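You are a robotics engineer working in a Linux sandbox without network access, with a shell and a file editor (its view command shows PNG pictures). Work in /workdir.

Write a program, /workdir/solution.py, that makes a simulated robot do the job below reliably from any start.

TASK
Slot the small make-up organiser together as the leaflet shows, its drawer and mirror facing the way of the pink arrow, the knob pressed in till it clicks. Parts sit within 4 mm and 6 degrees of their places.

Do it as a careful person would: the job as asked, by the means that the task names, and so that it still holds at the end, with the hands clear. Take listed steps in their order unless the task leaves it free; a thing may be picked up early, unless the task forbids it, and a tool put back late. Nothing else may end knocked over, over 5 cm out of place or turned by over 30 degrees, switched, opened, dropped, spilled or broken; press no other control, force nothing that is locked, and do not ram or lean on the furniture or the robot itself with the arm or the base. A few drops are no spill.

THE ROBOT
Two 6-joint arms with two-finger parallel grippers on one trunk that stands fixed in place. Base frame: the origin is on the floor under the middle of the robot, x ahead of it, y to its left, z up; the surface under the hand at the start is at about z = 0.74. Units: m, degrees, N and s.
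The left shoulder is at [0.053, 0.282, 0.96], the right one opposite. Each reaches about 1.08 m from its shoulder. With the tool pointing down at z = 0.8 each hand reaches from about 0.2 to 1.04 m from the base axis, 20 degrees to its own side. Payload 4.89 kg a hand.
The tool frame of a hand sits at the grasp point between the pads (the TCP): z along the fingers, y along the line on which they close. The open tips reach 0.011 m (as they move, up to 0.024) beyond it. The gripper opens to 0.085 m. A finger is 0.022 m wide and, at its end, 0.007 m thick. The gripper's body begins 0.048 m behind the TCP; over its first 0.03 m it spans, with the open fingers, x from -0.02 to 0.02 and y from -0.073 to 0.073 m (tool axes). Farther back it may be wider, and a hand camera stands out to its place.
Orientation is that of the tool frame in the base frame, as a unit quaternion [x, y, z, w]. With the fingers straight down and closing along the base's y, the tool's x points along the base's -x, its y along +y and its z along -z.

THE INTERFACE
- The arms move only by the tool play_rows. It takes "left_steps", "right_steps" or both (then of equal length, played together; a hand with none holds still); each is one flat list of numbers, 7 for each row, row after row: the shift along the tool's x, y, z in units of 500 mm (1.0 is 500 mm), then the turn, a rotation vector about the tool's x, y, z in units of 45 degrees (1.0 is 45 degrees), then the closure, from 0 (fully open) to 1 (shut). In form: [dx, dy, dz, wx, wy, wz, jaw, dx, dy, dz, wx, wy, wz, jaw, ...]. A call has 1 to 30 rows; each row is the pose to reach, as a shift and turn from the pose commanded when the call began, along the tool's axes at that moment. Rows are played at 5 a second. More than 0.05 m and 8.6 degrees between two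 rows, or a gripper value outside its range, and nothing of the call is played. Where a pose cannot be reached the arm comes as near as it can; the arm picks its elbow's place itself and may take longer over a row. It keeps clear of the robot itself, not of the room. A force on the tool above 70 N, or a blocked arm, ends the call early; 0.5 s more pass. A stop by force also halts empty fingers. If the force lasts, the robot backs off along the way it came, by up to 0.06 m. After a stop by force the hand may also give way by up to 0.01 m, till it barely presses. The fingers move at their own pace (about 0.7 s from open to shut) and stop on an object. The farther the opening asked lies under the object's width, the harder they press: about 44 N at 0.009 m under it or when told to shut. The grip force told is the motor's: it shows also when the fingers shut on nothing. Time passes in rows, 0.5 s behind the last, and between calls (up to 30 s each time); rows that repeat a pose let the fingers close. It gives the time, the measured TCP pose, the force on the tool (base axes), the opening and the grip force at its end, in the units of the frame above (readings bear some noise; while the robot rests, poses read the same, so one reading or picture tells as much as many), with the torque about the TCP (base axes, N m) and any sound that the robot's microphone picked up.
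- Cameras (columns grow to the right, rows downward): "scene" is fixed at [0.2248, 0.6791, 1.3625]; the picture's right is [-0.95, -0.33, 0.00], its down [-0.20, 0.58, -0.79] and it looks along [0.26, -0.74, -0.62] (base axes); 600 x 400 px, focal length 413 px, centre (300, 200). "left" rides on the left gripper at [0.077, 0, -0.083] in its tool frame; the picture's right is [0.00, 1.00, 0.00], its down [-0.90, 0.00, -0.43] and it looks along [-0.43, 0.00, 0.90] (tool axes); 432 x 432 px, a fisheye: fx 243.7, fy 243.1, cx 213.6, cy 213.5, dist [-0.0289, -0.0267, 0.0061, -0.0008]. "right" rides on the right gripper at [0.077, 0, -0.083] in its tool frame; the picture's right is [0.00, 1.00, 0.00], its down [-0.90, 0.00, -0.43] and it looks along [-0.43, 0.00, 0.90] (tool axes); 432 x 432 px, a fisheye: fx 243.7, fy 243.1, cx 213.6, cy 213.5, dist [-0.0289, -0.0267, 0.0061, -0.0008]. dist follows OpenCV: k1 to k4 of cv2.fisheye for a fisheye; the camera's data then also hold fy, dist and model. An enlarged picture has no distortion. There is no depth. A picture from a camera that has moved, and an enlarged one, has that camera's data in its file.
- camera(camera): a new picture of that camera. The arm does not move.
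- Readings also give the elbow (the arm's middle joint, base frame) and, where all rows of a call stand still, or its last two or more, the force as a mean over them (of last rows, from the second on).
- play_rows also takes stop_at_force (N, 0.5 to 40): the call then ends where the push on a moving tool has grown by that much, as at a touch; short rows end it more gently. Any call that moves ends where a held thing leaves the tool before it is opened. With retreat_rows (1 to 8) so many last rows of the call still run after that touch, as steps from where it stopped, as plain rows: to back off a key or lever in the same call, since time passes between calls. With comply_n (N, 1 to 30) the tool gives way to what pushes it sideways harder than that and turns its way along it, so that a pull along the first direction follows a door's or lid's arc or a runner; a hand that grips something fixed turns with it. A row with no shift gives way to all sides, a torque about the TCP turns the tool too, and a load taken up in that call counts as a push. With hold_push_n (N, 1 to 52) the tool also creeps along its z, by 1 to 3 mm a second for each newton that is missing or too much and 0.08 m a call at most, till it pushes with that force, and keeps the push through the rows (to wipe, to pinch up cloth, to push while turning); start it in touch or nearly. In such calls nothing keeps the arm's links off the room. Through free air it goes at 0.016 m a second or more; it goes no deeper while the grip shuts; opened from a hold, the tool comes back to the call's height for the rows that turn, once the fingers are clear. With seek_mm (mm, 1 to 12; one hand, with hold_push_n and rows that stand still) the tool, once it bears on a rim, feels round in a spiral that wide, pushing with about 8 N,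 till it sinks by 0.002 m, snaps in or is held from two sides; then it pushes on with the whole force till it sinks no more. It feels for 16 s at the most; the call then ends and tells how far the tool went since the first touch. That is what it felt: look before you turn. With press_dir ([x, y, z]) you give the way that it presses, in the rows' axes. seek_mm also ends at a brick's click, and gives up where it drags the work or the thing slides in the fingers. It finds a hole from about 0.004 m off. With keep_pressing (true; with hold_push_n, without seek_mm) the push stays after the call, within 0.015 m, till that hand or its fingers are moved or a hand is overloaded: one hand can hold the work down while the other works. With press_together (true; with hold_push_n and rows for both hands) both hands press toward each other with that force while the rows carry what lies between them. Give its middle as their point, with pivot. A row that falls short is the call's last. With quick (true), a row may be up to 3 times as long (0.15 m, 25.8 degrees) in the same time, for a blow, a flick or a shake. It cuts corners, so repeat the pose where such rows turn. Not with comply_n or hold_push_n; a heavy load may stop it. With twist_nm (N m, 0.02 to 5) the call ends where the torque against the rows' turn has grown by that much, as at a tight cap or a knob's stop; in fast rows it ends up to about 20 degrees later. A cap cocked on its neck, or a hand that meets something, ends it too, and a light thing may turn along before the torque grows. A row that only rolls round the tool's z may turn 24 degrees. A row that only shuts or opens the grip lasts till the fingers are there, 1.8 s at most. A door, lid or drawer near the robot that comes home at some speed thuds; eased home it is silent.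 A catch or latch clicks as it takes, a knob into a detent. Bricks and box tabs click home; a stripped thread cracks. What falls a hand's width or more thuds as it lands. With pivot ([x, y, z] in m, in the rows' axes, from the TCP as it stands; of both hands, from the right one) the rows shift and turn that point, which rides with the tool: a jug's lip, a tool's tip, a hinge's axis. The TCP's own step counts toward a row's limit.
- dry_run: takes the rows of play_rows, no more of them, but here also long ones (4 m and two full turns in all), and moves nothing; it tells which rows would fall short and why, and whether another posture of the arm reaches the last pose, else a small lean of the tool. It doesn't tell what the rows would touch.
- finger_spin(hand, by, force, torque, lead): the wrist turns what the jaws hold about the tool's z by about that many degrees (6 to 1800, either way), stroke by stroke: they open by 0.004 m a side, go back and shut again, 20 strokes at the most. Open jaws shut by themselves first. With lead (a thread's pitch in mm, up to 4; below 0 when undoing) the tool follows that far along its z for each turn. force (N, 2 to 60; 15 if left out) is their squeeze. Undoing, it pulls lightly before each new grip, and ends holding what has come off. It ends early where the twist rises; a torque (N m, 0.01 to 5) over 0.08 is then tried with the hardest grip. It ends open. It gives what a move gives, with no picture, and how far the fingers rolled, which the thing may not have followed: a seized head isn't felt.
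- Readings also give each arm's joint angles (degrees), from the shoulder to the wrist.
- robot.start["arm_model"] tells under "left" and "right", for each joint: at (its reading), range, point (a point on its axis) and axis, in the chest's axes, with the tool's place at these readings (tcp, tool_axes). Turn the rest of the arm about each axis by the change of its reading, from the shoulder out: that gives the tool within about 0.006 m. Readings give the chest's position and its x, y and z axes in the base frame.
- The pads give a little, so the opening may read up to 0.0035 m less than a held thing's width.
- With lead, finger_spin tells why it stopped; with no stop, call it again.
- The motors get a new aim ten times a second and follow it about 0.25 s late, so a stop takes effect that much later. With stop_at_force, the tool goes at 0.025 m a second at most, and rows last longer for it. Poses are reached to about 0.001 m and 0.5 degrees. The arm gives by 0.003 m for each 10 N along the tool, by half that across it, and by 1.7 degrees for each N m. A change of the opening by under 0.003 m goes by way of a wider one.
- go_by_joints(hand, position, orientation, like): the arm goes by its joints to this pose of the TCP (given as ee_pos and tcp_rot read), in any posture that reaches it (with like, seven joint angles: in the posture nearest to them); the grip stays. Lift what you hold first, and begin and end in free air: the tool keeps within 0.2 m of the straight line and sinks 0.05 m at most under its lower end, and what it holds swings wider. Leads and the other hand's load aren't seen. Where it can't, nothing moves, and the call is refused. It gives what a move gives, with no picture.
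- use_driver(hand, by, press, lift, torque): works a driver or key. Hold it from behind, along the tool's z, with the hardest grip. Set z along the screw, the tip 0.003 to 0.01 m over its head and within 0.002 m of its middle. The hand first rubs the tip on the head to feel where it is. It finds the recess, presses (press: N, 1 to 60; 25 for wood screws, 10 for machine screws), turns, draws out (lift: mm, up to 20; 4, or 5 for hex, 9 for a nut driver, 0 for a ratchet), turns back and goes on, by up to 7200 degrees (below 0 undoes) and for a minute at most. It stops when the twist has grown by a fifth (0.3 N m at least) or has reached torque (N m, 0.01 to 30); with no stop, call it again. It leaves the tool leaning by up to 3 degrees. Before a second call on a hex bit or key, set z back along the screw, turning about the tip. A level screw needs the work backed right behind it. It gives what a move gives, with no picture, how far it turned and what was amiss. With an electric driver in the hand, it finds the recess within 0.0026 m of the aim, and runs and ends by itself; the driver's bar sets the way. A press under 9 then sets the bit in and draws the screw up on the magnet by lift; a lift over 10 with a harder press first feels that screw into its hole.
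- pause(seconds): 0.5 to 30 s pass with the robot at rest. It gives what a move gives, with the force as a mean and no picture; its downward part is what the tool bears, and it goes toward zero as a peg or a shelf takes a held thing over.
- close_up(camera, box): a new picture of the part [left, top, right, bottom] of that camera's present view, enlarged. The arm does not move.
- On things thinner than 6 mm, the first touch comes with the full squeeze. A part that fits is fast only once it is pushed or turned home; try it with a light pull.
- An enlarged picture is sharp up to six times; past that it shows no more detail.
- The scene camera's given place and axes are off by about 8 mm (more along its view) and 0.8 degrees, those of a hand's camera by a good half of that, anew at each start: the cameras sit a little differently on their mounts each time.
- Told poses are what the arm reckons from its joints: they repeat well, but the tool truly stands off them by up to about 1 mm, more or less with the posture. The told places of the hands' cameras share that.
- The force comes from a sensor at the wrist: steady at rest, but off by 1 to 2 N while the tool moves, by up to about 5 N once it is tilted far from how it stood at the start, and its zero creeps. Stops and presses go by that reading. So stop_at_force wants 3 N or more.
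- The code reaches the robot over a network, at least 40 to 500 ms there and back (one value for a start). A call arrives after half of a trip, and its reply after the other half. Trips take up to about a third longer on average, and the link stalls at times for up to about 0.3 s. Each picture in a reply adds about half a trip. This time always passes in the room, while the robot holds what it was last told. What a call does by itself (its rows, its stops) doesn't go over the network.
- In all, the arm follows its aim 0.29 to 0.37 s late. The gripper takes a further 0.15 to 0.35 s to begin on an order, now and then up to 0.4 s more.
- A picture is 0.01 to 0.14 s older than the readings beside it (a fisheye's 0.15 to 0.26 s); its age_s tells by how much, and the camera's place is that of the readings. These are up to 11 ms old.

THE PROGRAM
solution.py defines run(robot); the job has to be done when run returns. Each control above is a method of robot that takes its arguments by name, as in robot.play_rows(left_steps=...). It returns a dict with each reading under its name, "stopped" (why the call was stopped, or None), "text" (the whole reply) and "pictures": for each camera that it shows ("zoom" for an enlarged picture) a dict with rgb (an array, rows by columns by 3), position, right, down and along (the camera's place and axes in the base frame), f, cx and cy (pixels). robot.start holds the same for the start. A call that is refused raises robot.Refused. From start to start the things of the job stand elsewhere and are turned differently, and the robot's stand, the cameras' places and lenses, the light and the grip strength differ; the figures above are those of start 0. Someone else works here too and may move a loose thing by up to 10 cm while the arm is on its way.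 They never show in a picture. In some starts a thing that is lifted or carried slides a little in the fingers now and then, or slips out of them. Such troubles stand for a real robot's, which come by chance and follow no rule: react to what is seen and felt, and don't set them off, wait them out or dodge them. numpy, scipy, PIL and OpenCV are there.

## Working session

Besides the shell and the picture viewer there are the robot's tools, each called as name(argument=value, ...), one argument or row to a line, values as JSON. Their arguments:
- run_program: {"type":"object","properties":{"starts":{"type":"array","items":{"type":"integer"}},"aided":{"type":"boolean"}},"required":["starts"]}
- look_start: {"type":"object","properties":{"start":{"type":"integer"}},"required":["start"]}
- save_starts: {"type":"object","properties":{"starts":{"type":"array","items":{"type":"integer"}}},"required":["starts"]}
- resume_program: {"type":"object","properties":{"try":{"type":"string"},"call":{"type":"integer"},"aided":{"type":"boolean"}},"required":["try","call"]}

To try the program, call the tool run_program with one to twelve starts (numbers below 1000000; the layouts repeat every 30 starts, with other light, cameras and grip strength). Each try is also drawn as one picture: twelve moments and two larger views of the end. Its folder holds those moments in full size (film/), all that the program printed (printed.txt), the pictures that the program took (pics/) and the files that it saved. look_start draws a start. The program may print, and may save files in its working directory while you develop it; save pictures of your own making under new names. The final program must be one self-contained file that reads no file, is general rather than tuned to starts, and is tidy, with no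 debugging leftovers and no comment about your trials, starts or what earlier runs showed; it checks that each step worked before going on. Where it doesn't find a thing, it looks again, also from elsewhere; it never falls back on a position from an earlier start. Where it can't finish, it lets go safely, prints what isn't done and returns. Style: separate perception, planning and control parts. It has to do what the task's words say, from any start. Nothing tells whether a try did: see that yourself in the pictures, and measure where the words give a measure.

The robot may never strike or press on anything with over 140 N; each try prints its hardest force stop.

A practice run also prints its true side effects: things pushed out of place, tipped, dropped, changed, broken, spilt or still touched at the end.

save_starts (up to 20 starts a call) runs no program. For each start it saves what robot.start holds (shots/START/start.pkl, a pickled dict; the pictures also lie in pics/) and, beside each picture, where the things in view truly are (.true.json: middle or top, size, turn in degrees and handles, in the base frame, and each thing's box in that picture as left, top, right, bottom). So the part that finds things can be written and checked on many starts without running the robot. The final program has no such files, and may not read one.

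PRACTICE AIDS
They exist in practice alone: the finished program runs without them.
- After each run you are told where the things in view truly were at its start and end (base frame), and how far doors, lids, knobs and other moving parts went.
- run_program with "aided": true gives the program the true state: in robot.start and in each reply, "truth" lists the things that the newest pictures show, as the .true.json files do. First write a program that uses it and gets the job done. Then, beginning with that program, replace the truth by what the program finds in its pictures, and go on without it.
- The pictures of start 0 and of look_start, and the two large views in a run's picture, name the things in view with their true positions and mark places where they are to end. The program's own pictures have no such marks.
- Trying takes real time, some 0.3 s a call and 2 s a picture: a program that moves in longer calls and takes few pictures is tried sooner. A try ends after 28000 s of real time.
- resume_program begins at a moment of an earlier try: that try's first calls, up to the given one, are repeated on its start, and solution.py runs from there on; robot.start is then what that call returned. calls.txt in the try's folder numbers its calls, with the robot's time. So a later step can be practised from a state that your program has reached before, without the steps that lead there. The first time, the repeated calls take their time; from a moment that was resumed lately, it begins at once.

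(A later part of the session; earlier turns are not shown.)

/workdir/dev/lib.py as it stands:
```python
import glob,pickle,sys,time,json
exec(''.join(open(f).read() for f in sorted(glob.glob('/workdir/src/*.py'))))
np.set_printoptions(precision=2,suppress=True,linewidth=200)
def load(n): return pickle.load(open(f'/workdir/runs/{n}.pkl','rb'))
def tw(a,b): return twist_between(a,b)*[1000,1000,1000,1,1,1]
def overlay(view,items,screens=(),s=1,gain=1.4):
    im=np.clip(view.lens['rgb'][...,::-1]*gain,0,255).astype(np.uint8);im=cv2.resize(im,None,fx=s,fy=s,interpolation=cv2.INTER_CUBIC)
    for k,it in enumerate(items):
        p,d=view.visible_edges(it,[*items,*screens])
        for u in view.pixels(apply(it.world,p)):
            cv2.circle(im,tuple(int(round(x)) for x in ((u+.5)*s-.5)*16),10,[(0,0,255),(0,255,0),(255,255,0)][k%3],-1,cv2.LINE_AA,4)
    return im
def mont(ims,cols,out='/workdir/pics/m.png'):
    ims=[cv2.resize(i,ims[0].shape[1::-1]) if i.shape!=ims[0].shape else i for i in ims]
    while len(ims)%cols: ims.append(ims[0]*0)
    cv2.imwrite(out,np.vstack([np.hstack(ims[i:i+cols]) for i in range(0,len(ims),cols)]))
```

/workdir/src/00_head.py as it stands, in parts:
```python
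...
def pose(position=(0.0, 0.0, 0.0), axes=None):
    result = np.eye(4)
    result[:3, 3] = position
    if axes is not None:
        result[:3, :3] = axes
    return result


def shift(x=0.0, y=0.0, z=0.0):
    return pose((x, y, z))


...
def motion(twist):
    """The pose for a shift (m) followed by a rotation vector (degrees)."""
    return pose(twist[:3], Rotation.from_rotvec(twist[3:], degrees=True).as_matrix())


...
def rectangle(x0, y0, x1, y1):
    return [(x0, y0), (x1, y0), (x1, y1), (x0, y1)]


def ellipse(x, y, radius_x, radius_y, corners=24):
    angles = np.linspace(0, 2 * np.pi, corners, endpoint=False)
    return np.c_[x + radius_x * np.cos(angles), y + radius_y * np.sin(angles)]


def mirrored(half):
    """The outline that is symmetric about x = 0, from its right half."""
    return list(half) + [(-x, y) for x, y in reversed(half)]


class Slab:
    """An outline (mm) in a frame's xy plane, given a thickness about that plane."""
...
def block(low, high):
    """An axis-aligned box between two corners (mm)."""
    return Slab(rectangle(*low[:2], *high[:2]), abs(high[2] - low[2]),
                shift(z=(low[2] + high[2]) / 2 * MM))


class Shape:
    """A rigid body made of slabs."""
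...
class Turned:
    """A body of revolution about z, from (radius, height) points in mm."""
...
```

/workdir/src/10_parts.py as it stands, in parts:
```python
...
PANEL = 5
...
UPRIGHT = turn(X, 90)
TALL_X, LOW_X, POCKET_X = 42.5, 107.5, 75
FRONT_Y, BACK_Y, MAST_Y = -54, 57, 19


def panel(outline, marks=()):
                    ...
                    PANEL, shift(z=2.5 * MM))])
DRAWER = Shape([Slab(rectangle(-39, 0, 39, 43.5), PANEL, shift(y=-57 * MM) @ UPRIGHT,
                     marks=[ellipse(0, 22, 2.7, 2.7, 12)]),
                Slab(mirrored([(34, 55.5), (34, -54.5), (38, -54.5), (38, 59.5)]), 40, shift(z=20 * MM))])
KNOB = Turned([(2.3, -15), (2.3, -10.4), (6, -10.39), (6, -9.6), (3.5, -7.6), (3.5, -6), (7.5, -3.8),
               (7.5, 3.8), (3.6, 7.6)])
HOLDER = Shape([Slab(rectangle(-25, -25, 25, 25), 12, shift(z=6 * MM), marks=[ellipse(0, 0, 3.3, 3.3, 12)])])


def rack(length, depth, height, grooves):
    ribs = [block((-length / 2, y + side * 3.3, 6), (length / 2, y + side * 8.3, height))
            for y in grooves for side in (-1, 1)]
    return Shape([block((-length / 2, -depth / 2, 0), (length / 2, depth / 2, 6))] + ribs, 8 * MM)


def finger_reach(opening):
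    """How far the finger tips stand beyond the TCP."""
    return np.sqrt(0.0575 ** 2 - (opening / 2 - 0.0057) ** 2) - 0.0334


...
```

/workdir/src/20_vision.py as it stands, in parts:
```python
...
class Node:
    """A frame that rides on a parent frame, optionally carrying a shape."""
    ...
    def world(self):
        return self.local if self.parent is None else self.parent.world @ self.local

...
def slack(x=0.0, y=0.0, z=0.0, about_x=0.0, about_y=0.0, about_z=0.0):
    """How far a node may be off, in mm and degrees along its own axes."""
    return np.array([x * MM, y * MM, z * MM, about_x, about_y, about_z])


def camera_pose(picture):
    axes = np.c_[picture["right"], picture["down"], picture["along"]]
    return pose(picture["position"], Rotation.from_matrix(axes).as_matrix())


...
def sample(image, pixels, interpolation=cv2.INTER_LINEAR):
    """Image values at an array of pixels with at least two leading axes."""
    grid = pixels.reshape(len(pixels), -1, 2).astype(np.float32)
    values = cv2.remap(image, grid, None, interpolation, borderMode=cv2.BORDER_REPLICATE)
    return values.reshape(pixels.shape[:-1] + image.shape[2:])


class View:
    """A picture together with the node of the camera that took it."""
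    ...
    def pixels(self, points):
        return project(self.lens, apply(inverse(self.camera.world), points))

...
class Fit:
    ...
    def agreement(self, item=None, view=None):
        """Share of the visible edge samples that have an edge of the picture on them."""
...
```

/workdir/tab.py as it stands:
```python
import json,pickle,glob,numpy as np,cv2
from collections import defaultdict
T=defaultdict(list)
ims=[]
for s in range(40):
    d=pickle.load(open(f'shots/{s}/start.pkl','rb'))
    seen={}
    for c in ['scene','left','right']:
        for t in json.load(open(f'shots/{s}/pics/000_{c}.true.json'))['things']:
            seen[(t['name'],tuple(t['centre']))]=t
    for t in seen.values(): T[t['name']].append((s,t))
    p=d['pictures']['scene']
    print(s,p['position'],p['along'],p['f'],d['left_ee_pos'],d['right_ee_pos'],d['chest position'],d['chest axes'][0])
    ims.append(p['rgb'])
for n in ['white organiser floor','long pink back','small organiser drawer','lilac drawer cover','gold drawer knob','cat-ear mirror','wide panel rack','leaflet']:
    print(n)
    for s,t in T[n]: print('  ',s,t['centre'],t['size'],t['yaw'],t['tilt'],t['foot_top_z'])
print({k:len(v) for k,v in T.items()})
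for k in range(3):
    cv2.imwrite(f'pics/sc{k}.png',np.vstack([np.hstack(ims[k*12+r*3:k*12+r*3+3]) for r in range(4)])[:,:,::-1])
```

```bash
cd /workdir && ls pics runs/005_start0 runs/008_start0 runs/006_start0 runs/007_start4; cat dev/g3.py; python3 tab.py | head -40; cat shots/0/pics/000_scene.true.json | head -80
```

```text
pics:
m.png
sc0.png
sc1.png
sc2.png

runs/005_start0:
calls.txt
f0.pkl
f0.png
film
film.png
floor-1.pkl
floor-1.png
floor.pkl
floor.png
floor1.pkl
floor1.png
leaflet.png
p1.pkl
p1.png
p10.pkl
p10.png
p11.pkl
p11.png
p12.pkl
p12.png
p13.pkl
p13.png
p3.pkl
p3.png
p5.pkl
p5.png
p6.pkl
p6.png
p9.pkl
p9.png
pics
printed.txt
q10.pkl
q10.png
solution.py

runs/006_start0:
cal_left0.pkl
cal_left0.png
cal_left1.pkl
cal_left1.png
cal_left2.pkl
cal_left2.png
cal_left3.pkl
cal_left3.png
cal_left4.pkl
cal_left4.png
cal_left5.pkl
cal_left5.png
cal_right0.pkl
cal_right0.png
cal_right1.pkl
cal_right1.png
cal_right2.pkl
cal_right2.png
cal_right3.pkl
cal_right3.png
cal_right4.pkl
cal_right4.png
cal_right5.pkl
cal_right5.png
calls.txt
face1.pkl
face1.png
face12.pkl
face12.png
face1_-1-1.pkl
face1_-1-1.png
face1_-11.pkl
face1_-11.png
face1_1-1.pkl
face1_1-1.png
face1_11.pkl
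face1_11.png
face3.pkl
face3.png
face3_-1-1.pkl
face3_-1-1.png
face3_-11.pkl
face3_-11.png
face3_1-1.pkl
face3_1-1.png
face3_11.pkl
face3_11.png
face5.pkl
face5.png
face6.pkl
face6.png
face9.pkl
face9.png
face9_-1-1.pkl
face9_-1-1.png
face9_1-1.pkl
face9_1-1.png
film
film.png
fl-1-1.pkl
fl-1-1.png
fl-11.pkl
fl-11.png
fl0-1.pkl
fl0-1.png
fl01.pkl
fl01.png
fl1-1.pkl
fl1-1.png
fl11.pkl
fl11.png
own1.pkl
own1.png
own12.pkl
own12.png
own3.pkl
own3.png
own5.pkl
own5.png
own6.pkl
own6.png
own9.pkl
own9.png
pics
printed.txt
solution.py

runs/007_start4:
calls.txt
film
film.png
log.pkl
pics
printed.txt
solution.py

runs/008_start0:
calls.txt
cover_a.pkl
cover_a.png
drawer_a.pkl
drawer_a.png
drawer_b.pkl
drawer_b.png
drawer_c.pkl
drawer_c.png
film
film.png
grip_a.pkl
grip_a.png
grip_b.pkl
grip_b.png
holder.pkl
holder.png
knob_a.pkl
knob_a.png
knob_b.pkl
knob_b.png
long_a.pkl
long_a.png
long_b.pkl
long_b.png
narrow_a.pkl
narrow_a.png
pics
printed.txt
solution.py
wide_a.pkl
wide_a.png
exec(open('/workdir/dev/lib.py').read())
N=pose((.077,0,-.083),np.c_[Y,[-.9033,0,-.429],[-.429,0,.9033]])
MR=N@motion(slack(-1.35,1.89,1.41,-.15,-.02,.04));CL=motion(slack(-1.23,5.08,16.42,.06,.27,-.12))
def V(n): p=load('008_start0/'+n);return View(p,Node(pose(*p['tcp'])@MR))
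def V5(n): p=load('005_start0/'+n);return View(p,Node(camera_pose(p)@CL))
def score(vs,n,sc=()):
    t=[]
    for v in vs:
        p,d=v.visible_edges(n,sc);u,m=v.edge_normals(n.world,p,d);o,c=v.nearest_edges(u,m,4);t+=list((c>.012)*np.exp(-(o/1.2)**2))
    return np.mean(t)
def tune(name,vs,T,mk,x,free,sc=lambda n:[]):
    x=np.array(x,float);n=Node(T,shape=mk(x));S=sc(n)
    for st in (1,1,.5,.5,.25):
        Fit(vs,[n]+S,{n:free,**{v.camera:slack(.3,.3,.3) for v in vs}})
        for i in range(len(x)):
            s=[]
            for d in (-2,-1,0,1,2): y=x.copy();y[i]+=d*st;n.shape=mk(y);s.append(score(vs,n,S)-abs(d)*1e-4)
            x[i]+=(np.argmax(s)-2)*st
        n.shape=mk(x)
    print(name,x,score(vs,n,S),tw(T,n.world));return [overlay(v,[n]+S,gain=1.8) for v in vs]
ims=[]
ims+=tune('drawer',[V('drawer_a'),V('drawer_b'),V('drawer_c')],shift(.31,-.211,.74)@turn(Z,-96),lambda x:Shape([Slab(rectangle(-x[0],0,x[0],x[1]),x[8],shift(y=(-59.5+x[8]/2)*MM)@UPRIGHT,marks=[ellipse(0,x[2],x[3],x[3],12)]),Slab(mirrored([(x[4],x[7]),(x[4],-59.5+x[8]),(x[5],-59.5+x[8]),(x[5],x[9])]),x[6],shift(z=x[6]/2*MM))]),[39,43.5,22,2.7,34,38,40,55.5,5,59.5],slack(2,2,.5,0,0,1))
ims+=tune('holder',[V('holder')],shift(.276,-.075,.74)@turn(Z,-90),lambda x:Shape([Slab(rectangle(-x[0],-x[0],x[0],x[0]),x[1],shift(z=x[1]/2*MM),marks=[ellipse(0,0,x[2],x[2],12)])]),[25,12,3.3],slack(2,2,.1,0,0,1))
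ims+=tune('narrow',[V('narrow_a')],shift(.486,-.229,.74)@turn(Z,-91),lambda x:Shape([block((-42,-96,0),(42,96,6))]+[block((-42,y+s*x[0],6),(42,y+s*x[1],28)) for y in(-76,-38,0,38,76) for s in(-1,1)],5*MM),[3.3,8.3],slack(2,2,.3,0,0,1),lambda n:[Node(shift(0,y*MM,6*MM-s.low[2]),n,s) for y,s in zip((-76,-38,0,38,76),(MIRROR,POCKET_FRONT,POCKET_FRONT,DIVIDER,DIVIDER))])
ims+=tune('long',[V5('p9')],shift(.55,-.011,.74)@turn(Z,-79),lambda x:rack(x[0],x[1],x[2],[0]),[180,40,24],slack(2,2,.3,0,0,1),lambda n:[Node(shift(z=6*MM),n,BACK)])
ims+=tune('wide',[V5('p1')],shift(.506,.213,.74)@turn(Z,-94),lambda x:rack(x[0],160,28,[-60,-20,20,60]),[136],slack(2,2,.3,0,0,1),lambda n:[Node(shift(0,y*MM,6*MM-s.low[2]),n,s) for y,s in zip((-60,-20,20,60),(LOW_SIDE,LOW_SIDE,TALL_WALL,TALL_WALL))])
k=Node(shift(.263,.011,.755),shape=KNOB);vs=[V('knob_a'),V('knob_b')];f=Fit(vs,[k],{k:slack(2,2,1),vs[1].camera:slack(.5,.5,.5)});print(k.world[:3,3]*1000,f.agreement());ims+=[overlay(v,[k],gain=1.8,s=2)[190:622,216:648] for v in vs]
c=Node(shift(.291,.236,.74)@turn(Z,-158),shape=COVER);k=Node(shift(0,-.009,.0154),c,KNOB);vs=[V('cover_a'),V5('p11')];f=Fit(vs,[c,k],{c:slack(2,2,.3,0,0,1),k:slack(2,2,1),vs[0].camera:slack(1,1,1)});print(k.local[:3,3]*1000,f.agreement());ims+=[overlay(vs[0],[c,k],gain=1.8)]
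for n in 'ab':
    v=V('grip_'+n);g=gripper(.0252);g.edges=np.vstack([s.edges(.003) for s in g.slabs]);ims.append(overlay(v,[Node(pose(*v.lens['other']),shape=g)],gain=1.8))
mont(ims,4)
0 [0.2248 0.6791 1.3625] [ 0.257  -0.7432 -0.6177] 413.3 [0.6672, 0.2541, 0.9853] [0.5804, -0.3226, 1.0732] [-0.0001, 0.0, 0.96] [1.0, 0.0004, 0.0]
1 [ 0.2289 -0.2611  1.7102] [ 0.234   0.2945 -0.9266] 478.3 [0.5309, 0.1784, 1.0712] [0.6191, -0.3726, 1.0247] [-0.0001, -0.0001, 0.96] [1.0, 0.0004, 0.0]
2 [ 0.2034 -0.1046  1.7173] [ 0.2504  0.0953 -0.9634] 519.7 [0.5136, 0.2247, 1.0793] [0.6361, -0.2838, 1.0071] [-0.0002, 0.0, 0.96] [1.0, 0.0, 0.0]
3 [ 0.0743 -0.6573  1.3374] [ 0.432   0.7036 -0.5642] 460.4 [0.7271, 0.3132, 0.9781] [0.5649, -0.3117, 1.0747] [0.0001, 0.0001, 0.96] [1.0, 0.0004, 0.0]
4 [0.1652 0.0419 1.7002] [ 0.2368 -0.0368 -0.9709] 465.6 [0.5399, 0.1515, 0.9831] [0.5268, -0.3057, 1.0014] [-0.0002, -0.0001, 0.9601] [1.0, 0.0004, 0.0]
5 [-0.0318  0.9461  1.5244] [ 0.3935 -0.7235 -0.5672] 549.5 [0.6294, 0.1893, 1.0196] [0.627, -0.3956, 1.0684] [-0.0, -0.0, 0.9601] [1.0, 0.0, 0.0]
6 [0.0505 0.5513 1.3926] [ 0.4373 -0.5688 -0.6965] 480.1 [0.5464, 0.125, 0.9819] [0.5176, -0.2165, 1.0859] [0.0001, -0.0, 0.9599] [1.0, 0.0, 0.0]
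7 [0.1762 0.5828 1.3936] [ 0.2809 -0.6426 -0.7129] 521.8 [0.6486, 0.0579, 1.01] [0.4793, -0.3727, 0.9991] [0.0002, 0.0001, 0.96] [1.0, 0.0004, 0.0]
8 [0.0702 0.7098 1.3161] [ 0.474  -0.6683 -0.5734] 420.6 [0.5404, 0.2706, 1.0801] [0.5352, -0.1667, 1.0719] [-0.0, 0.0001, 0.96] [1.0, 0.0, 0.0]
9 [ 0.2191 -0.1531  1.7526] [ 0.2592  0.058  -0.9641] 521.9 [0.5796, 0.1428, 1.0459] [0.6276, -0.3864, 1.0512] [-0.0001, -0.0, 0.96] [1.0, 0.0004, 0.0]
10 [0.3209 0.696  1.331 ] [ 0.1049 -0.8031 -0.5865] 438.4 [0.5903, 0.1856, 1.0311] [0.555, -0.2649, 1.0446] [-0.0001, -0.0001, 0.9599] [1.0, 0.0, 0.0]
11 [ 0.0893 -0.7624  1.4497] [ 0.4617  0.5918 -0.6607] 549.5 [0.642, 0.0769, 1.0111] [0.6075, -0.5042, 1.02] [-0.0, -0.0001, 0.9601] [1.0, 0.0004, 0.0]
12 [0.0665 0.5608 1.382 ] [ 0.4745 -0.576  -0.6657] 474.4 [0.6009, 0.2403, 1.0561] [0.5361, -0.1635, 1.0191] [-0.0, 0.0001, 0.9602] [1.0, 0.0, 0.0]
13 [0.2752 0.7209 1.3422] [ 0.2728 -0.7443 -0.6096] 482.9 [0.5773, 0.3328, 1.0227] [0.6999, -0.2452, 1.0035] [0.0001, -0.0001, 0.96] [1.0, 0.0, 0.0]
14 [0.24   0.5984 1.4439] [ 0.2143 -0.6364 -0.741 ] 467.8 [0.5442, 0.1347, 1.0845] [0.5614, -0.3571, 0.9941] [-0.0001, 0.0002, 0.9599] [1.0, 0.0004, 0.0]
15 [ 0.1527 -0.1526  1.7197] [ 0.3313  0.1648 -0.929 ] 543.6 [0.5303, 0.1817, 0.9912] [0.6929, -0.2599, 1.0423] [0.0, -0.0, 0.9599] [1.0, 0.0, 0.0]
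16 [0.2703 0.6645 1.4665] [ 0.1552 -0.593  -0.7901] 549.5 [0.5682, 0.3055, 1.0674] [0.5803, -0.1694, 1.047] [0.0001, -0.0001, 0.96] [1.0, 0.0, 0.0]
17 [0.1175 0.6903 1.3331] [ 0.362  -0.7248 -0.5862] 411.9 [0.5771, 0.163, 1.0135] [0.5186, -0.3146, 1.0543] [0.0002, 0.0001, 0.9598] [1.0, 0.0, 0.0]
18 [0.0444 0.6605 1.3383] [ 0.4422 -0.68   -0.5848] 408.9 [0.5253, 0.194, 1.0013] [0.5656, -0.333, 1.0185] [0.0001, -0.0001, 0.96] [1.0, 0.0, 0.0]
19 [0.0182 0.8935 1.4927] [ 0.4378 -0.7214 -0.5366] 549.5 [0.5454, 0.1306, 1.0623] [0.5111, -0.2301, 1.0826] [0.0001, 0.0002, 0.96] [1.0, 0.0, 0.0]
20 [0.2131 0.6247 1.3867] [ 0.3283 -0.6533 -0.6822] 464.4 [0.6258, 0.2452, 1.0425] [0.5487, -0.2878, 1.0804] [0.0, -0.0, 0.96] [1.0, 0.0, 0.0]
21 [ 0.1108 -0.3536  1.5901] [ 0.3343  0.3736 -0.8653] 459.6 [0.5366, 0.1604, 1.0191] [0.517, -0.2185, 1.0708] [0.0001, 0.0001, 0.9601] [1.0, 0.0, 0.0]
22 [-0.0066  1.0066  1.4968] [ 0.3953 -0.7418 -0.5417] 549.5 [0.6641, 0.2872, 1.0569] [0.5279, -0.1879, 1.0625] [0.0001, 0.0, 0.9601] [1.0, 0.0, 0.0]
23 [ 0.3622 -0.292   1.6567] [ 0.1583  0.2226 -0.962 ] 475.3 [0.5593, 0.038, 1.0728] [0.4632, -0.3736, 1.083] [0.0001, -0.0001, 0.96] [1.0, 0.0004, 0.0]
24 [ 0.0864 -0.6233  1.3378] [ 0.4724  0.6634 -0.5803] 440.9 [0.5894, 0.1787, 1.0777] [0.6296, -0.2974, 1.0254] [-0.0, -0.0002, 0.9601] [1.0, 0.0, 0.0]
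25 [ 0.0885 -0.27    1.5991] [ 0.4507  0.4208 -0.7873] 549.5 [0.5857, 0.3259, 0.998] [0.6064, -0.2821, 1.0808] [0.0001, 0.0001, 0.96] [1.0, 0.0, 0.0]
26 [0.4034 0.5538 1.4038] [ 0.1499 -0.6762 -0.7213] 549.5 [0.5551, 0.0788, 1.0339] [0.5129, -0.4599, 1.0522] [-0.0001, -0.0002, 0.96] [1.0, 0.0004, 0.0]
27 [0.2625 0.6968 1.3032] [ 0.2148 -0.8005 -0.5595] 444.1 [0.6861, 0.1872, 1.0088] [0.5144, -0.2225, 1.0648] [0.0, -0.0, 0.9599] [1.0, 0.0, 0.0]
28 [0.175  0.5872 1.4825] [ 0.3044 -0.5312 -0.7907] 549.5 [0.5368, 0.1611, 1.0806] [0.6245, -0.3332, 1.0587] [0.0, -0.0001, 0.9599] [1.0, 0.0004, 0.0]
29 [-0.0435  0.5944  1.3472] [ 0.5762 -0.6011 -0.5538] 493.9 [0.5372, 0.158, 1.0565] [0.5204, -0.2081, 1.0038] [-0.0, -0.0001, 0.9598] [1.0, 0.0, 0.0]
30 [0.2798 0.6478 1.4251] [ 0.1639 -0.6654 -0.7283] 510.6 [0.5267, 0.1919, 1.036] [0.5038, -0.2462, 1.0556] [0.0002, 0.0, 0.9599] [1.0, 0.0, 0.0]
31 [0.2869 0.5952 1.4266] [ 0.1572 -0.6699 -0.7256] 549.5 [0.5317, 0.1772, 1.0631] [0.5456, -0.3689, 1.0468] [-0.0001, -0.0001, 0.9599] [1.0, 0.0004, 0.0]
32 [ 0.1918 -0.4266  1.5659] [ 0.3179  0.508  -0.8005] 418.7 [0.5729, 0.2599, 1.0757] [0.5721, -0.2877, 1.034] [-0.0, -0.0001, 0.9601] [1.0, 0.0, 0.0]
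33 [ 0.0987 -0.0597  1.6794] [ 0.4034  0.0429 -0.914 ] 500.8 [0.6793, 0.2628, 0.9954] [0.6264, -0.2937, 1.0628] [0.0, -0.0, 0.96] [1.0, 0.0004, 0.0]
34 [ 0.1071 -0.4025  1.595 ] [ 0.4038  0.4529 -0.7949] 465.5 [0.7149, 0.2772, 0.9903] [0.5498, -0.2955, 1.0564] [-0.0001, -0.0002, 0.9599] [1.0, 0.0, 0.0]
35 [0.234  0.7045 1.3598] [ 0.2654 -0.7551 -0.5995] 430.6 [0.6832, 0.2312, 1.0345] [0.7149, -0.3573, 0.9759] [-0.0001, 0.0, 0.96] [1.0, 0.0, 0.0]
36 [0.045  0.5644 1.4138] [ 0.4449 -0.5584 -0.7002] 492.7 [0.5859, 0.1287, 1.0495] [0.6869, -0.3153, 1.0219] [0.0001, 0.0001, 0.9599] [1.0, 0.0004, 0.0]
37 [ 0.2367 -0.7956  1.3443] [ 0.2521  0.7894 -0.5597] 477.1 [0.5543, 0.0818, 1.0521] [0.5919, -0.4038, 1.0789] [0.0, -0.0001, 0.9599] [1.0, 0.0, 0.0]
38 [0.2525 0.0873 1.72  ] [ 0.2551  0.0145 -0.9668] 482.6 [0.6779, 0.3896, 1.0368] [0.5402, -0.15, 1.0397] [-0.0002, -0.0, 0.9601] [1.0, 0.0, 0.0]
39 [0.197  0.1879 1.7125] [ 0.3303 -0.2425 -0.9122] 422.4 [0.6046, 0.2205, 1.0064] [0.6181, -0.3903, 1.034] [0.0, -0.0, 0.96] [1.0, 0.0, 0.0]
{"time_s": 0.0, "things": [{"name": "white organiser floor", "centre": [0.4, -0.022, 0.745], "size": [0.24, 0.14, 0.01], "yaw": -94.0, "tilt": 0, "foot_top_z": [0.74, 0.75], "box": [278, 174, 367, 255]}, {"name": "low white side", "centre": [0.446, 0.217, 0.789], "size": [0.13, 0.005, 0.086], "yaw": -94.0, "tilt": 0, "foot_top_z": [0.746, 0.832], "box": [244, 227, 280, 305]}, {"name": "low white side", "centre": [0.486, 0.214, 0.789], "size": [0.13, 0.005, 0.086], "yaw": -94.0, "tilt": 0, "foot_top_z": [0.746, 0.832], "box": [224, 222, 262, 298]}, {"name": "tall white wall", "centre": [0.526, 0.211, 0.82], "size": [0.13, 0.005, 0.148], "yaw": -94.0, "tilt": 0, "foot_top_z": [0.746, 0.894], "box": [204, 203, 245, 291]}, {"name": "tall white wall", "centre":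 [0.566, 0.208, 0.82], "size": [0.13, 0.005, 0.148], "yaw": -94.0, "tilt": 0, "foot_top_z": [0.746, 0.894], "box": [185, 197, 224, 284]}, {"name": "pink pocket front", "centre": [0.448, -0.229, 0.778], "size": [0.07, 0.005, 0.064], "yaw": -91.0, "tilt": 0, "foot_top_z": [0.746, 0.81], "box": [324, 133, 334, 162]}, {"name": "lilac divider", "centre": [0.524, -0.23, 0.789], "size": [0.07, 0.005, 0.086], "yaw": -91.0, "tilt": 0, "foot_top_z": [0.746, 0.832], "box": [296, 121, 307, 156]}, {"name": "pink pocket front", "centre": [0.486, -0.229, 0.778], "size": [0.07, 0.005, 0.064], "yaw": -91.0, "tilt": 0, "foot_top_z": [0.746, 0.81], "box": [310, 130, 320, 158]}, {"name": "lilac divider", "centre": [0.562, -0.23, 0.789], "size": [0.07, 0.005, 0.086], "yaw": -91.0, "tilt": 0, "foot_top_z": [0.746, 0.832], "box": [282, 118, 294, 152]}, {"name": "long pink back", "centre": [0.55, -0.011, 0.794], "size": [0.238, 0.005, 0.096], "yaw": -79.0, "tilt": 0, "foot_top_z": [0.746, 0.842], "box": [246, 144, 272, 233]}, {"name": "small organiser drawer", "centre": [0.31, -0.211, 0.762], "size": [0.078, 0.044, 0.119], "yaw": -96.0, "tilt": 90, "foot_top_z": [0.74, 0.783], "box": [351, 149, 406, 189]}, {"name": "lilac drawer cover", "centre": [0.291, 0.236, 0.752], "size": [0.09, 0.119, 0.023], "yaw": -158.0, "tilt": 0, "foot_top_z": [0.74, 0.763], "box": [314, 286, 370, 345]}, {"name": "cat-ear mirror", "centre": [0.41, -0.228, 0.779], "size": [0.097, 0.005, 0.067], "yaw": -91.0, "tilt": 0, "foot_top_z": [0.746, 0.813], "box": [337, 135, 348, 165]}, {"name": "gold drawer knob", "centre": [0.263, 0.011, 0.751], "size": [0.015, 0.015, 0.023], "yaw": -94.0, "tilt": 0, "foot_top_z": [0.74, 0.763], "box": [377, 226, 385, 235]}, {"name": "leaflet", "centre": [0.75, 0.048, 0.873], "size": [0.42,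 0.193, 0.265], "yaw": -99.0, "tilt": 0, "foot_top_z": [0.74, 1.005], "box": [37, 57, 256, 272]}, {"name": "wide panel rack", "centre": [0.506, 0.213, 0.754], "size": [0.136, 0.16, 0.028], "yaw": -94.0, "tilt": 0, "foot_top_z": [0.74, 0.768], "box": [183, 245, 289, 314]}]}Exception ignored on flushing sys.stdout:
BrokenPipeError: [Errno 32] Broken pipe
```

View /workdir/start0/pics/000_scene.png

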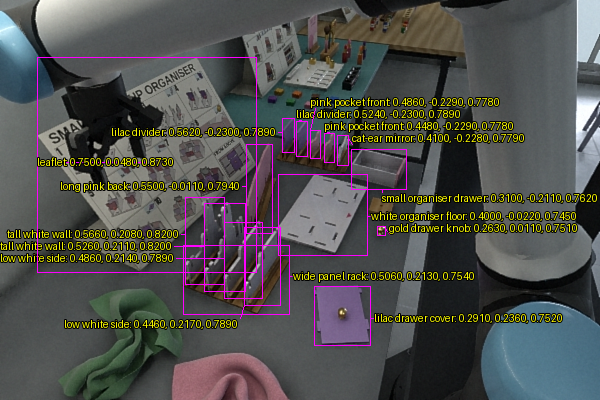

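View /workdir/runs/005_start0/leaflet.png

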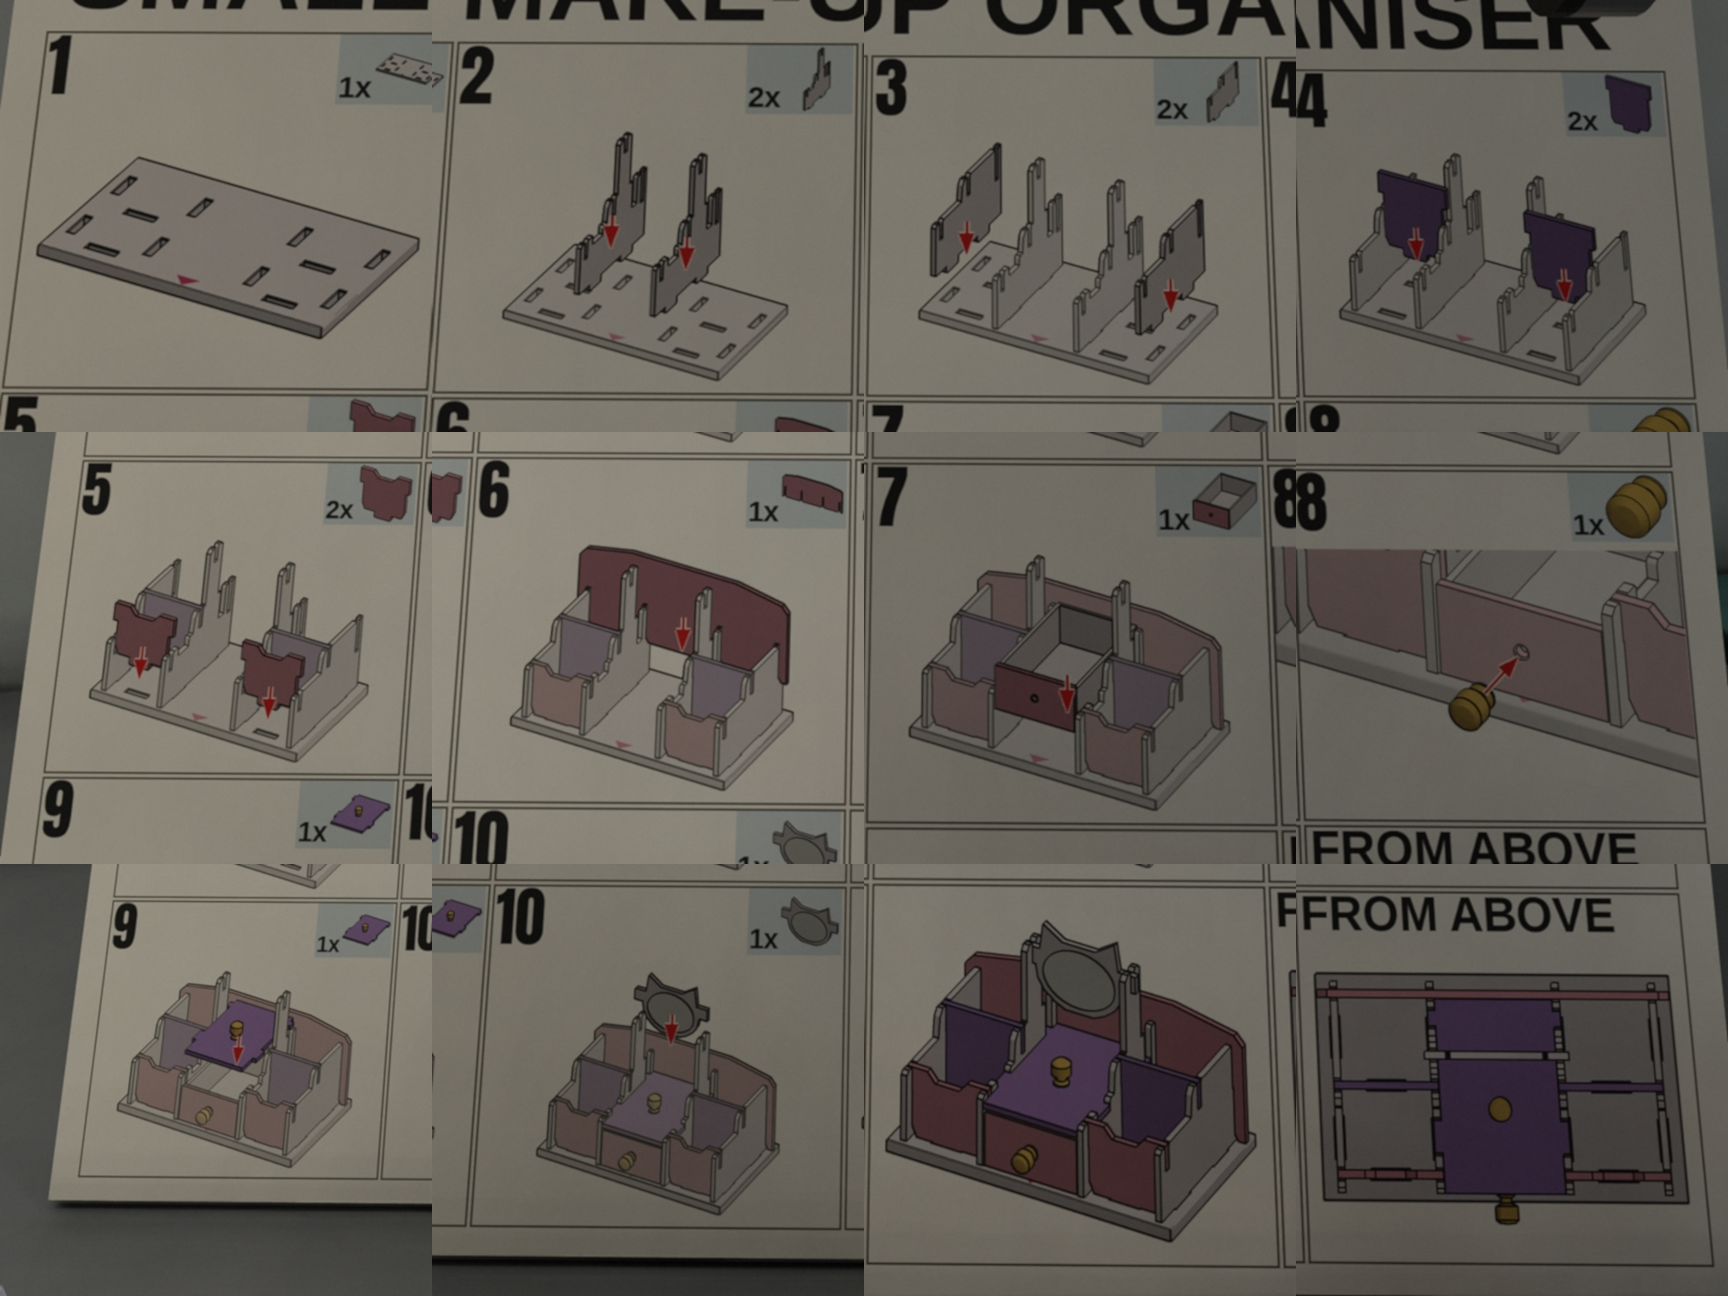

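```bash
cd /workdir && cat > dev/v1.py <<'EOF'
exec(open('/workdir/dev/lib.py').read())
ims=[]
for s in (4,9,15,27,13,22,7,26):
    L=load(f'007_start{s}/log')
    if s==4: print(L.keys(), type(L['left']), L['left'].keys())
    ims+=[L['left']['rgb'][...,::-1],L['right']['rgb'][...,::-1]]
mont(ims,4)
EOF
python3 dev/v1.py; cat dev/c1.py dev/c3.py
```

```text
dict_keys(['left', 'right', 'truth', 'white organiser floor', 'wide panel rack', 'narrow panel rack', 'long pink back', 'small organiser drawer', 'lilac drawer cover', 'gold drawer knob', 'keys', 't']) <class 'dict'> dict_keys(['position', 'right', 'down', 'along', 'f', 'cx', 'cy', 'fy', 'dist', 'model', 'age_s', 'rgb'])
exec(open('/workdir/dev/lib.py').read())
ims=[]
for h in('left','right'):
  for sel in ([0,1,2,3,4,5],):
    ps=[load(f'006_start0/cal_{h}{k}') for k in sel]
    nom=[inverse(pose(*p['tcp']))@camera_pose(p) for p in ps]
    if len(sel)==6: print([tw(nom[0],n) for n in nom],nom[0][:3].round(4).tolist())
    rel=[]
    for p in ps:
        fl=Node(shift(.4,-.022,.75)@turn(Z,-94),shape=FLOOR);v=View(p,Node(camera_pose(p)))
        t=time.time();f=Fit([v],[fl],{v.camera:slack(10,10,20,.1,.1,.5)},reaches=(15,10,6,3));f=Fit([v],[fl],{v.camera:slack(10,10,20,1,1,1)})
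        rel.append(inverse(v.camera.world)@fl.world)
        if len(sel)==6:
            print(h,tw(camera_pose(p),v.camera.world),round(f.agreement(),2),round(time.time()-t,2));ims.append(overlay(v,[fl]))
    from scipy.optimize import least_squares
    def res(x):
        F=shift(.4,-.022,.75)@turn(Z,-94)@motion(np.r_[x[6:9]*MM,0,0,x[9]]);C=motion(np.r_[x[:3]*MM,x[3:6]])
        return np.r_[np.concatenate([tw(F,(pose(*p["tcp"])@pose((.077,0,-.083),np.c_[Y,[-.9033,0,-.429],[-.429,0,.9033]]))@C@r)/[.3,.3,.3,.1,.1,.05] for p,r in zip(ps,rel)]),x[8]/.7,x[5]/.5]
    r=least_squares(res,np.zeros(10));print(sel,r.x)
    if len(sel)==6: print(res(r.x)[:-2].reshape(-1,6)*[.3,.3,.3,.1,.1,.05])
mont(ims[:3]+ims[6:9],3)
exec(open('/workdir/dev/lib.py').read())
N=pose((.077,0,-.083),np.c_[Y,[-.9033,0,-.429],[-.429,0,.9033]])@turn(X,-.05)
for n in [f'cal_{h}{k}' for h in('left','right') for k in range(6)]+['fl11','own1','own3','own9','face1','face3','own5','face5']:
    p=load('006_start0/'+n);P=camera_pose(p)@inverse(N);C=pose(*p['cmd']);T=pose(*p['tcp'])
    f=lambda a,b:np.r_[(b[:3,3]-a[:3,3])*1000,Rotation.from_matrix(b[:3,:3]@a[:3,:3].T).as_rotvec(degrees=True)]
    print(n,'tcp-cmd',f(C,T),'pic-cmd',f(C,P),'pic-tcp',f(T,P))
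for s in range(6):
    d=pickle.load(open(f'shots/{s}/start.pkl','rb'))
    for h in('left','right'):
        P=camera_pose(d['pictures'][h])@inverse(N);m=d['arm_model'][h]
        print(s,h,(P[:3,3]-d[h+'_ee_pos'])*1000,(np.array(m['tcp'])@np.array(d['chest axes'])+d['chest position']-d[h+'_ee_pos'])*1000,tw(pose(axes=np.array(m['tool_axes']).T),P)[3:],tw(pose(axes=np.array(m['tool_axes'])),P)[3:])
```

View /workdir/pics/m.png

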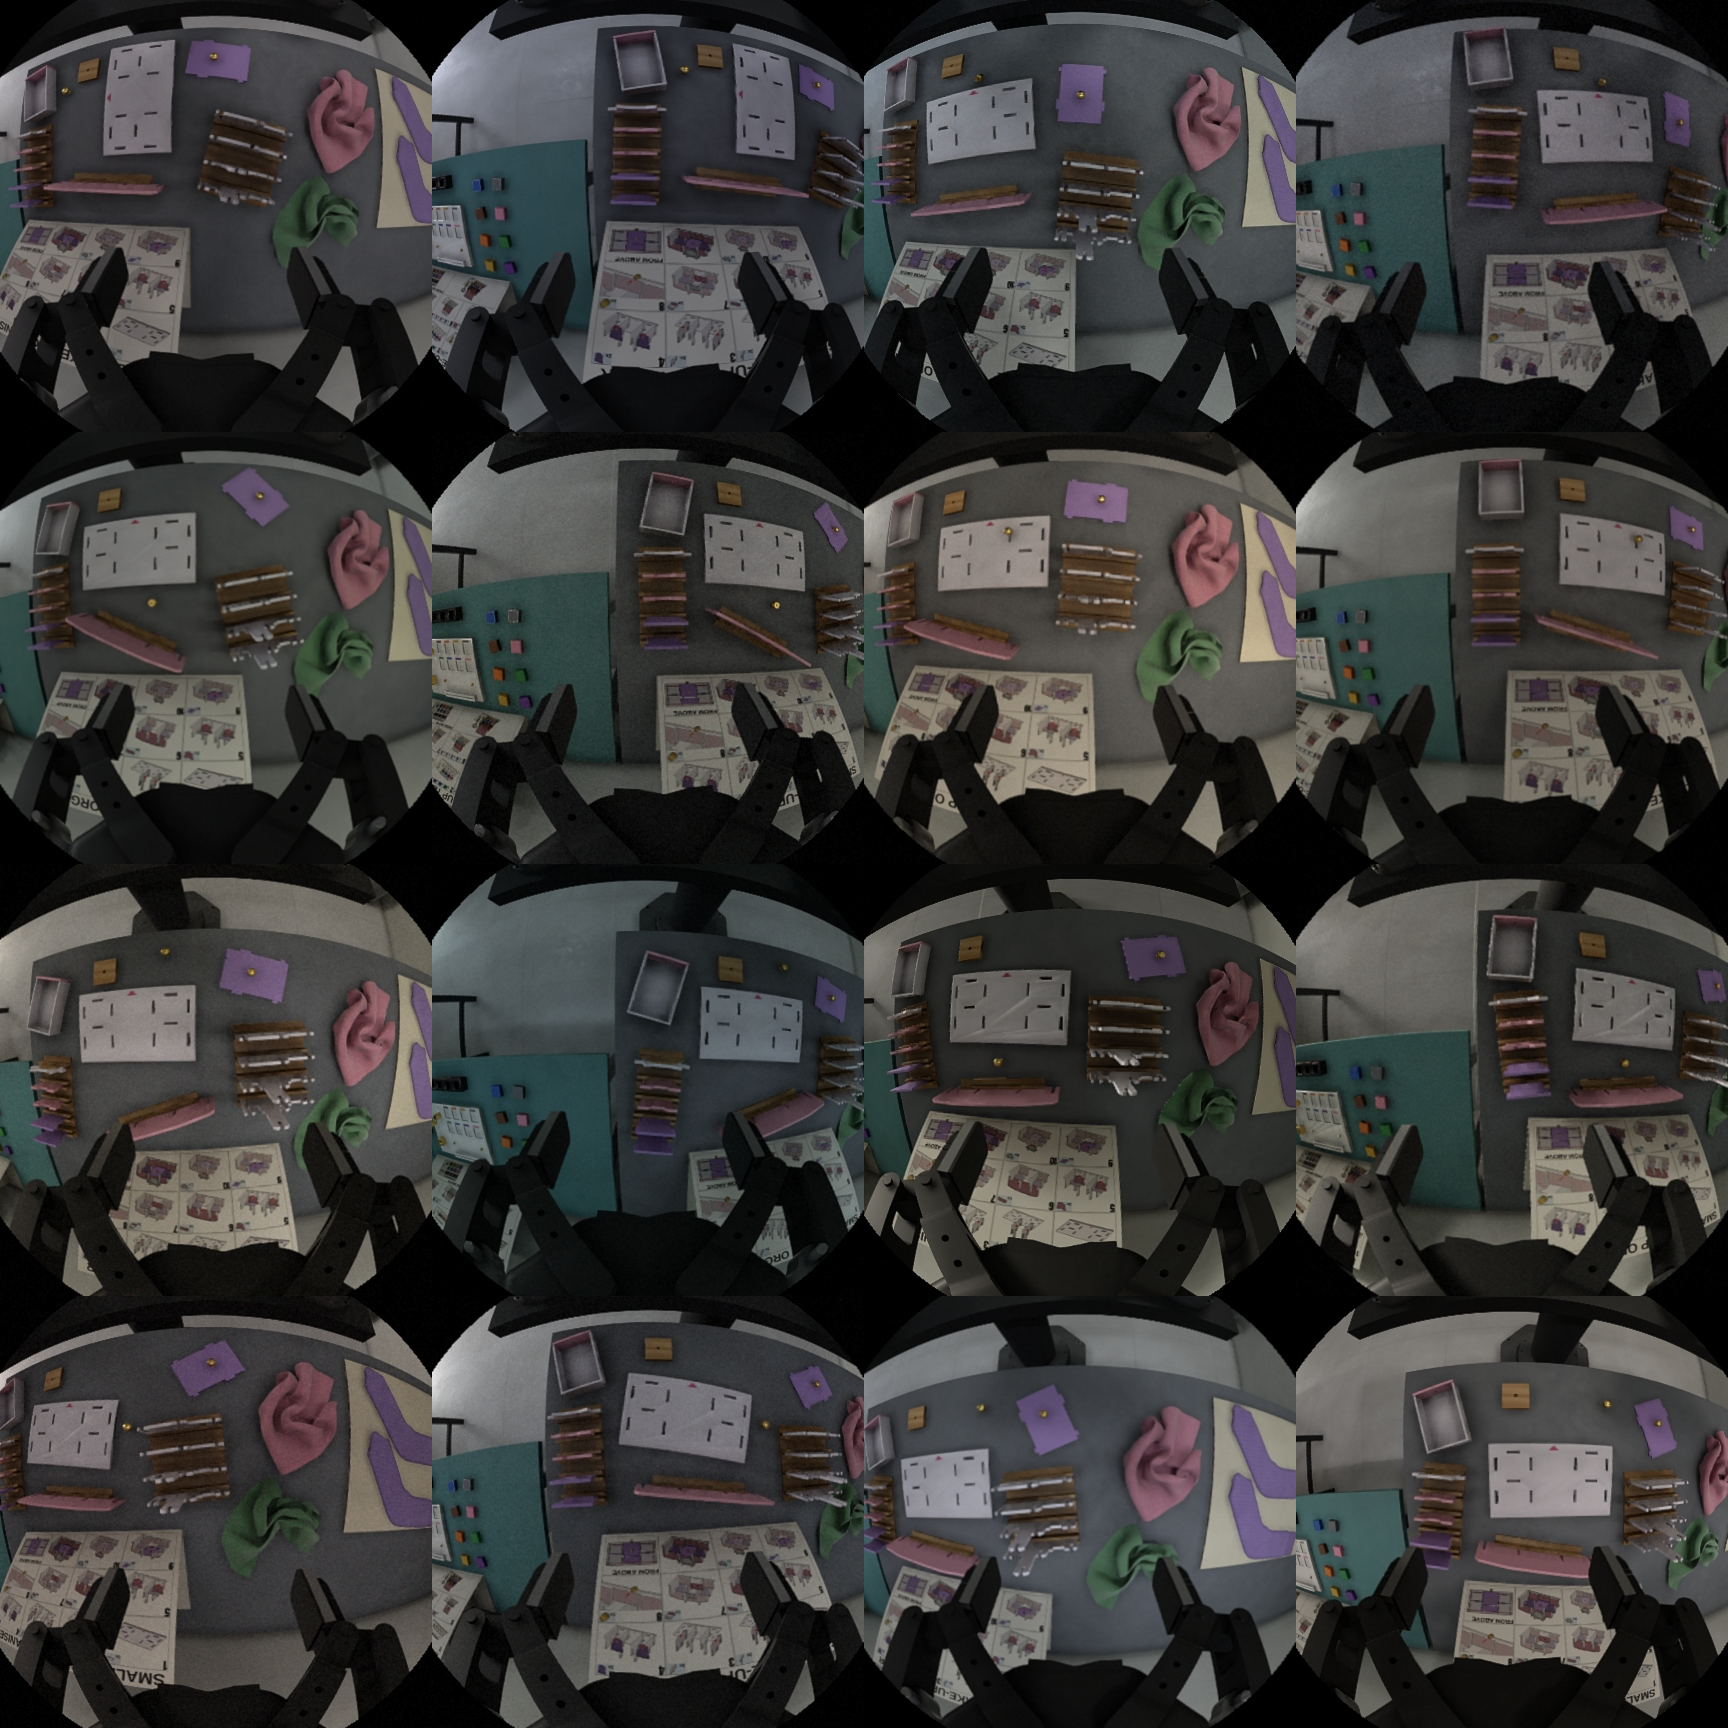

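```bash
cd /workdir && python3 - <<'EOF'
import re
s=open('src/10_parts.py').read()
a=s.index('DRAWER = ');b=s.index('def finger_reach')
s=s[:a]+'''DRAWER = Shape([Slab(rectangle(-39, 0, 39, 43.5), PANEL, shift(y=-57 * MM) @ UPRIGHT,
                     marks=[ellipse(0, HOLE_Z, 2.9, 2.9, 12)]),
                Slab(mirrored([(35, 56.5), (35, -54.5), (38, -54.5), (38, 59.5)]), 40, shift(z=20 * MM))])
KNOB = Turned([(2.4, -16.5), (2.4, -11.5), (6, -11.49), (6, -10.4), (3.5, -8.4), (3.5, -5.6), (7.5, -4),
               (7.5, 3.6), (4, 6.6)])
HOLDER = Shape([Slab(rectangle(-25, -25, 25, 25), 12, shift(z=6 * MM), marks=[ellipse(0, 0, 3.5, 3.5, 12)])])


def rack(length, depth, height, grooves):
    ribs = [block((-length / 2, y + side * 3.05, 6), (length / 2, y + side * 8.8, height))
            for y in grooves for side in (-1, 1)]
    return Shape([block((-length / 2, -depth / 2, 0), (length / 2, depth / 2, 6))] + ribs, 8 * MM)


'''+s[b:]
s=s.replace("FRONT_Y, BACK_Y, MAST_Y = -54, 57, 19\n","FRONT_Y, BACK_Y, MAST_Y = -54, 57, 19\nHOLE_Z = 22\n")
open('src/10_parts.py','w').write(s)
EOF
cat > dev/v2.py <<'EOF'
exec(open('/workdir/dev/lib.py').read())
ims=[]
L=load('007_start4/log');print([(t['name'],t['centre'],t['yaw'],t['tilt']) for t in L['truth']][:20] if isinstance(L['truth'],list) else L['truth'])
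def ortho(v,z=.745,res=.002):
    xs=np.arange(.15,.8,res);ys=np.arange(-.45,.45,res)
    P=np.dstack(np.meshgrid(xs,ys,indexing='ij')+[np.full((len(xs),len(ys)),z)]) if isinstance(np.meshgrid(xs,ys),list) else np.dstack([*np.meshgrid(xs,ys,indexing='ij'),np.full((len(xs),len(ys)),z)])
    return sample(v.image,v.pixels(P))
for s in (4,9,15,27,13,22,7,26):
    L=load(f'007_start{s}/log')
    for h in('left','right'):
        v=View(L[h],Node(camera_pose(L[h])));o=ortho(v)
        g=np.median(o[60:200,100:350].reshape(-1,3),0);print(s,h,g)
        if s in(4,13,22): ims.append(np.clip(o/g*80,0,255).astype(np.uint8)[...,::-1])
mont(ims,2)
N=pose((.077,0,-.083),np.c_[Y,[-.9033,0,-.429],[-.429,0,.9033]])
MR=N@motion(slack(-1.35,1.89,1.41,-.15,-.02,.04))
def V(n): p=load('008_start0/'+n);return View(p,Node(pose(*p['tcp'])@MR))
k=Node(shift(.263,.011,.7565),shape=KNOB);vs=[V('knob_a'),V('knob_b')];f=Fit(vs,[k],{k:slack(2,2,1),vs[1].camera:slack(.5,.5,.5)});print(k.world[:3,3]*1000,f.agreement())
mont([overlay(v,[k],gain=1.8,s=2)[190:622,216:648] for v in vs]+[np.clip(load(f'007_start{s}/log')['gold drawer knob']['rgb'][...,::-1]*1.6,0,255).astype(np.uint8) for s in(9,15)],4,'pics/m2.png')
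EOF
python3 dev/v2.py; nproc; free -g | head -2
```

```text
[('white organiser floor', [0.354, 0.045, 0.745], -1.0, 0), ('low white side', [0.43, 0.26, 0.789], -104.0, 0), ('low white side', [0.469, 0.251, 0.789], -104.0, 0), ('tall white wall', [0.508, 0.241, 0.82], -104.0, 0), ('tall white wall', [0.546, 0.232, 0.82], -104.0, 0), ('pink pocket front', [0.442, -0.215, 0.778], -91.0, 0), ('lilac divider', [0.518, -0.216, 0.789], -91.0, 0), ('pink pocket front', [0.48, -0.216, 0.778], -91.0, 0), ('lilac divider', [0.556, -0.217, 0.789], -91.0, 0), ('long pink back', [0.531, -0.016, 0.794], -94.0, 0), ('small organiser drawer', [0.303, -0.211, 0.762], -81.0, 90), ('lilac drawer cover', [0.286, 0.203, 0.752], -8.0, 0), ('cat-ear mirror', [0.404, -0.214, 0.779], -91.0, 0), ('gold drawer knob', [0.316, -0.127, 0.751], 38.0, 0), ('wide panel rack', [0.488, 0.246, 0.754], -104.0, 0), ('narrow panel rack', [0.48, -0.216, 0.754], -91.0, 0), ('leaflet', [0.712, -0.068, 0.873], -92.0, 0)]
4 left [57.83 54.71 57.35]
4 right [47.4  47.12 52.89]
9 left [58.38 59.64 62.42]
9 right [50.91 49.65 52.05]
15 left [58.76 57.63 55.46]
15 right [50.37 50.42 48.68]
27 left [72.5  66.84 61.82]
27 right [57.22 54.72 51.89]
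13 left [67.07 64.98 62.18]
13 right [39.54 45.34 47.63]
22 left [39.73 40.31 37.58]
22 right [42.92 43.54 40.92]
7 left [55.6  53.2  54.17]
7 right [51.63 52.26 55.02]
26 left [69.03 72.22 76.31]
26 right [74.51 72.99 72.86]
[263.    11.21 757.05] 0.9456521739130435
2
               total        used        free      shared  buff/cache   available
Mem:               3           0           3           0           0           3
```

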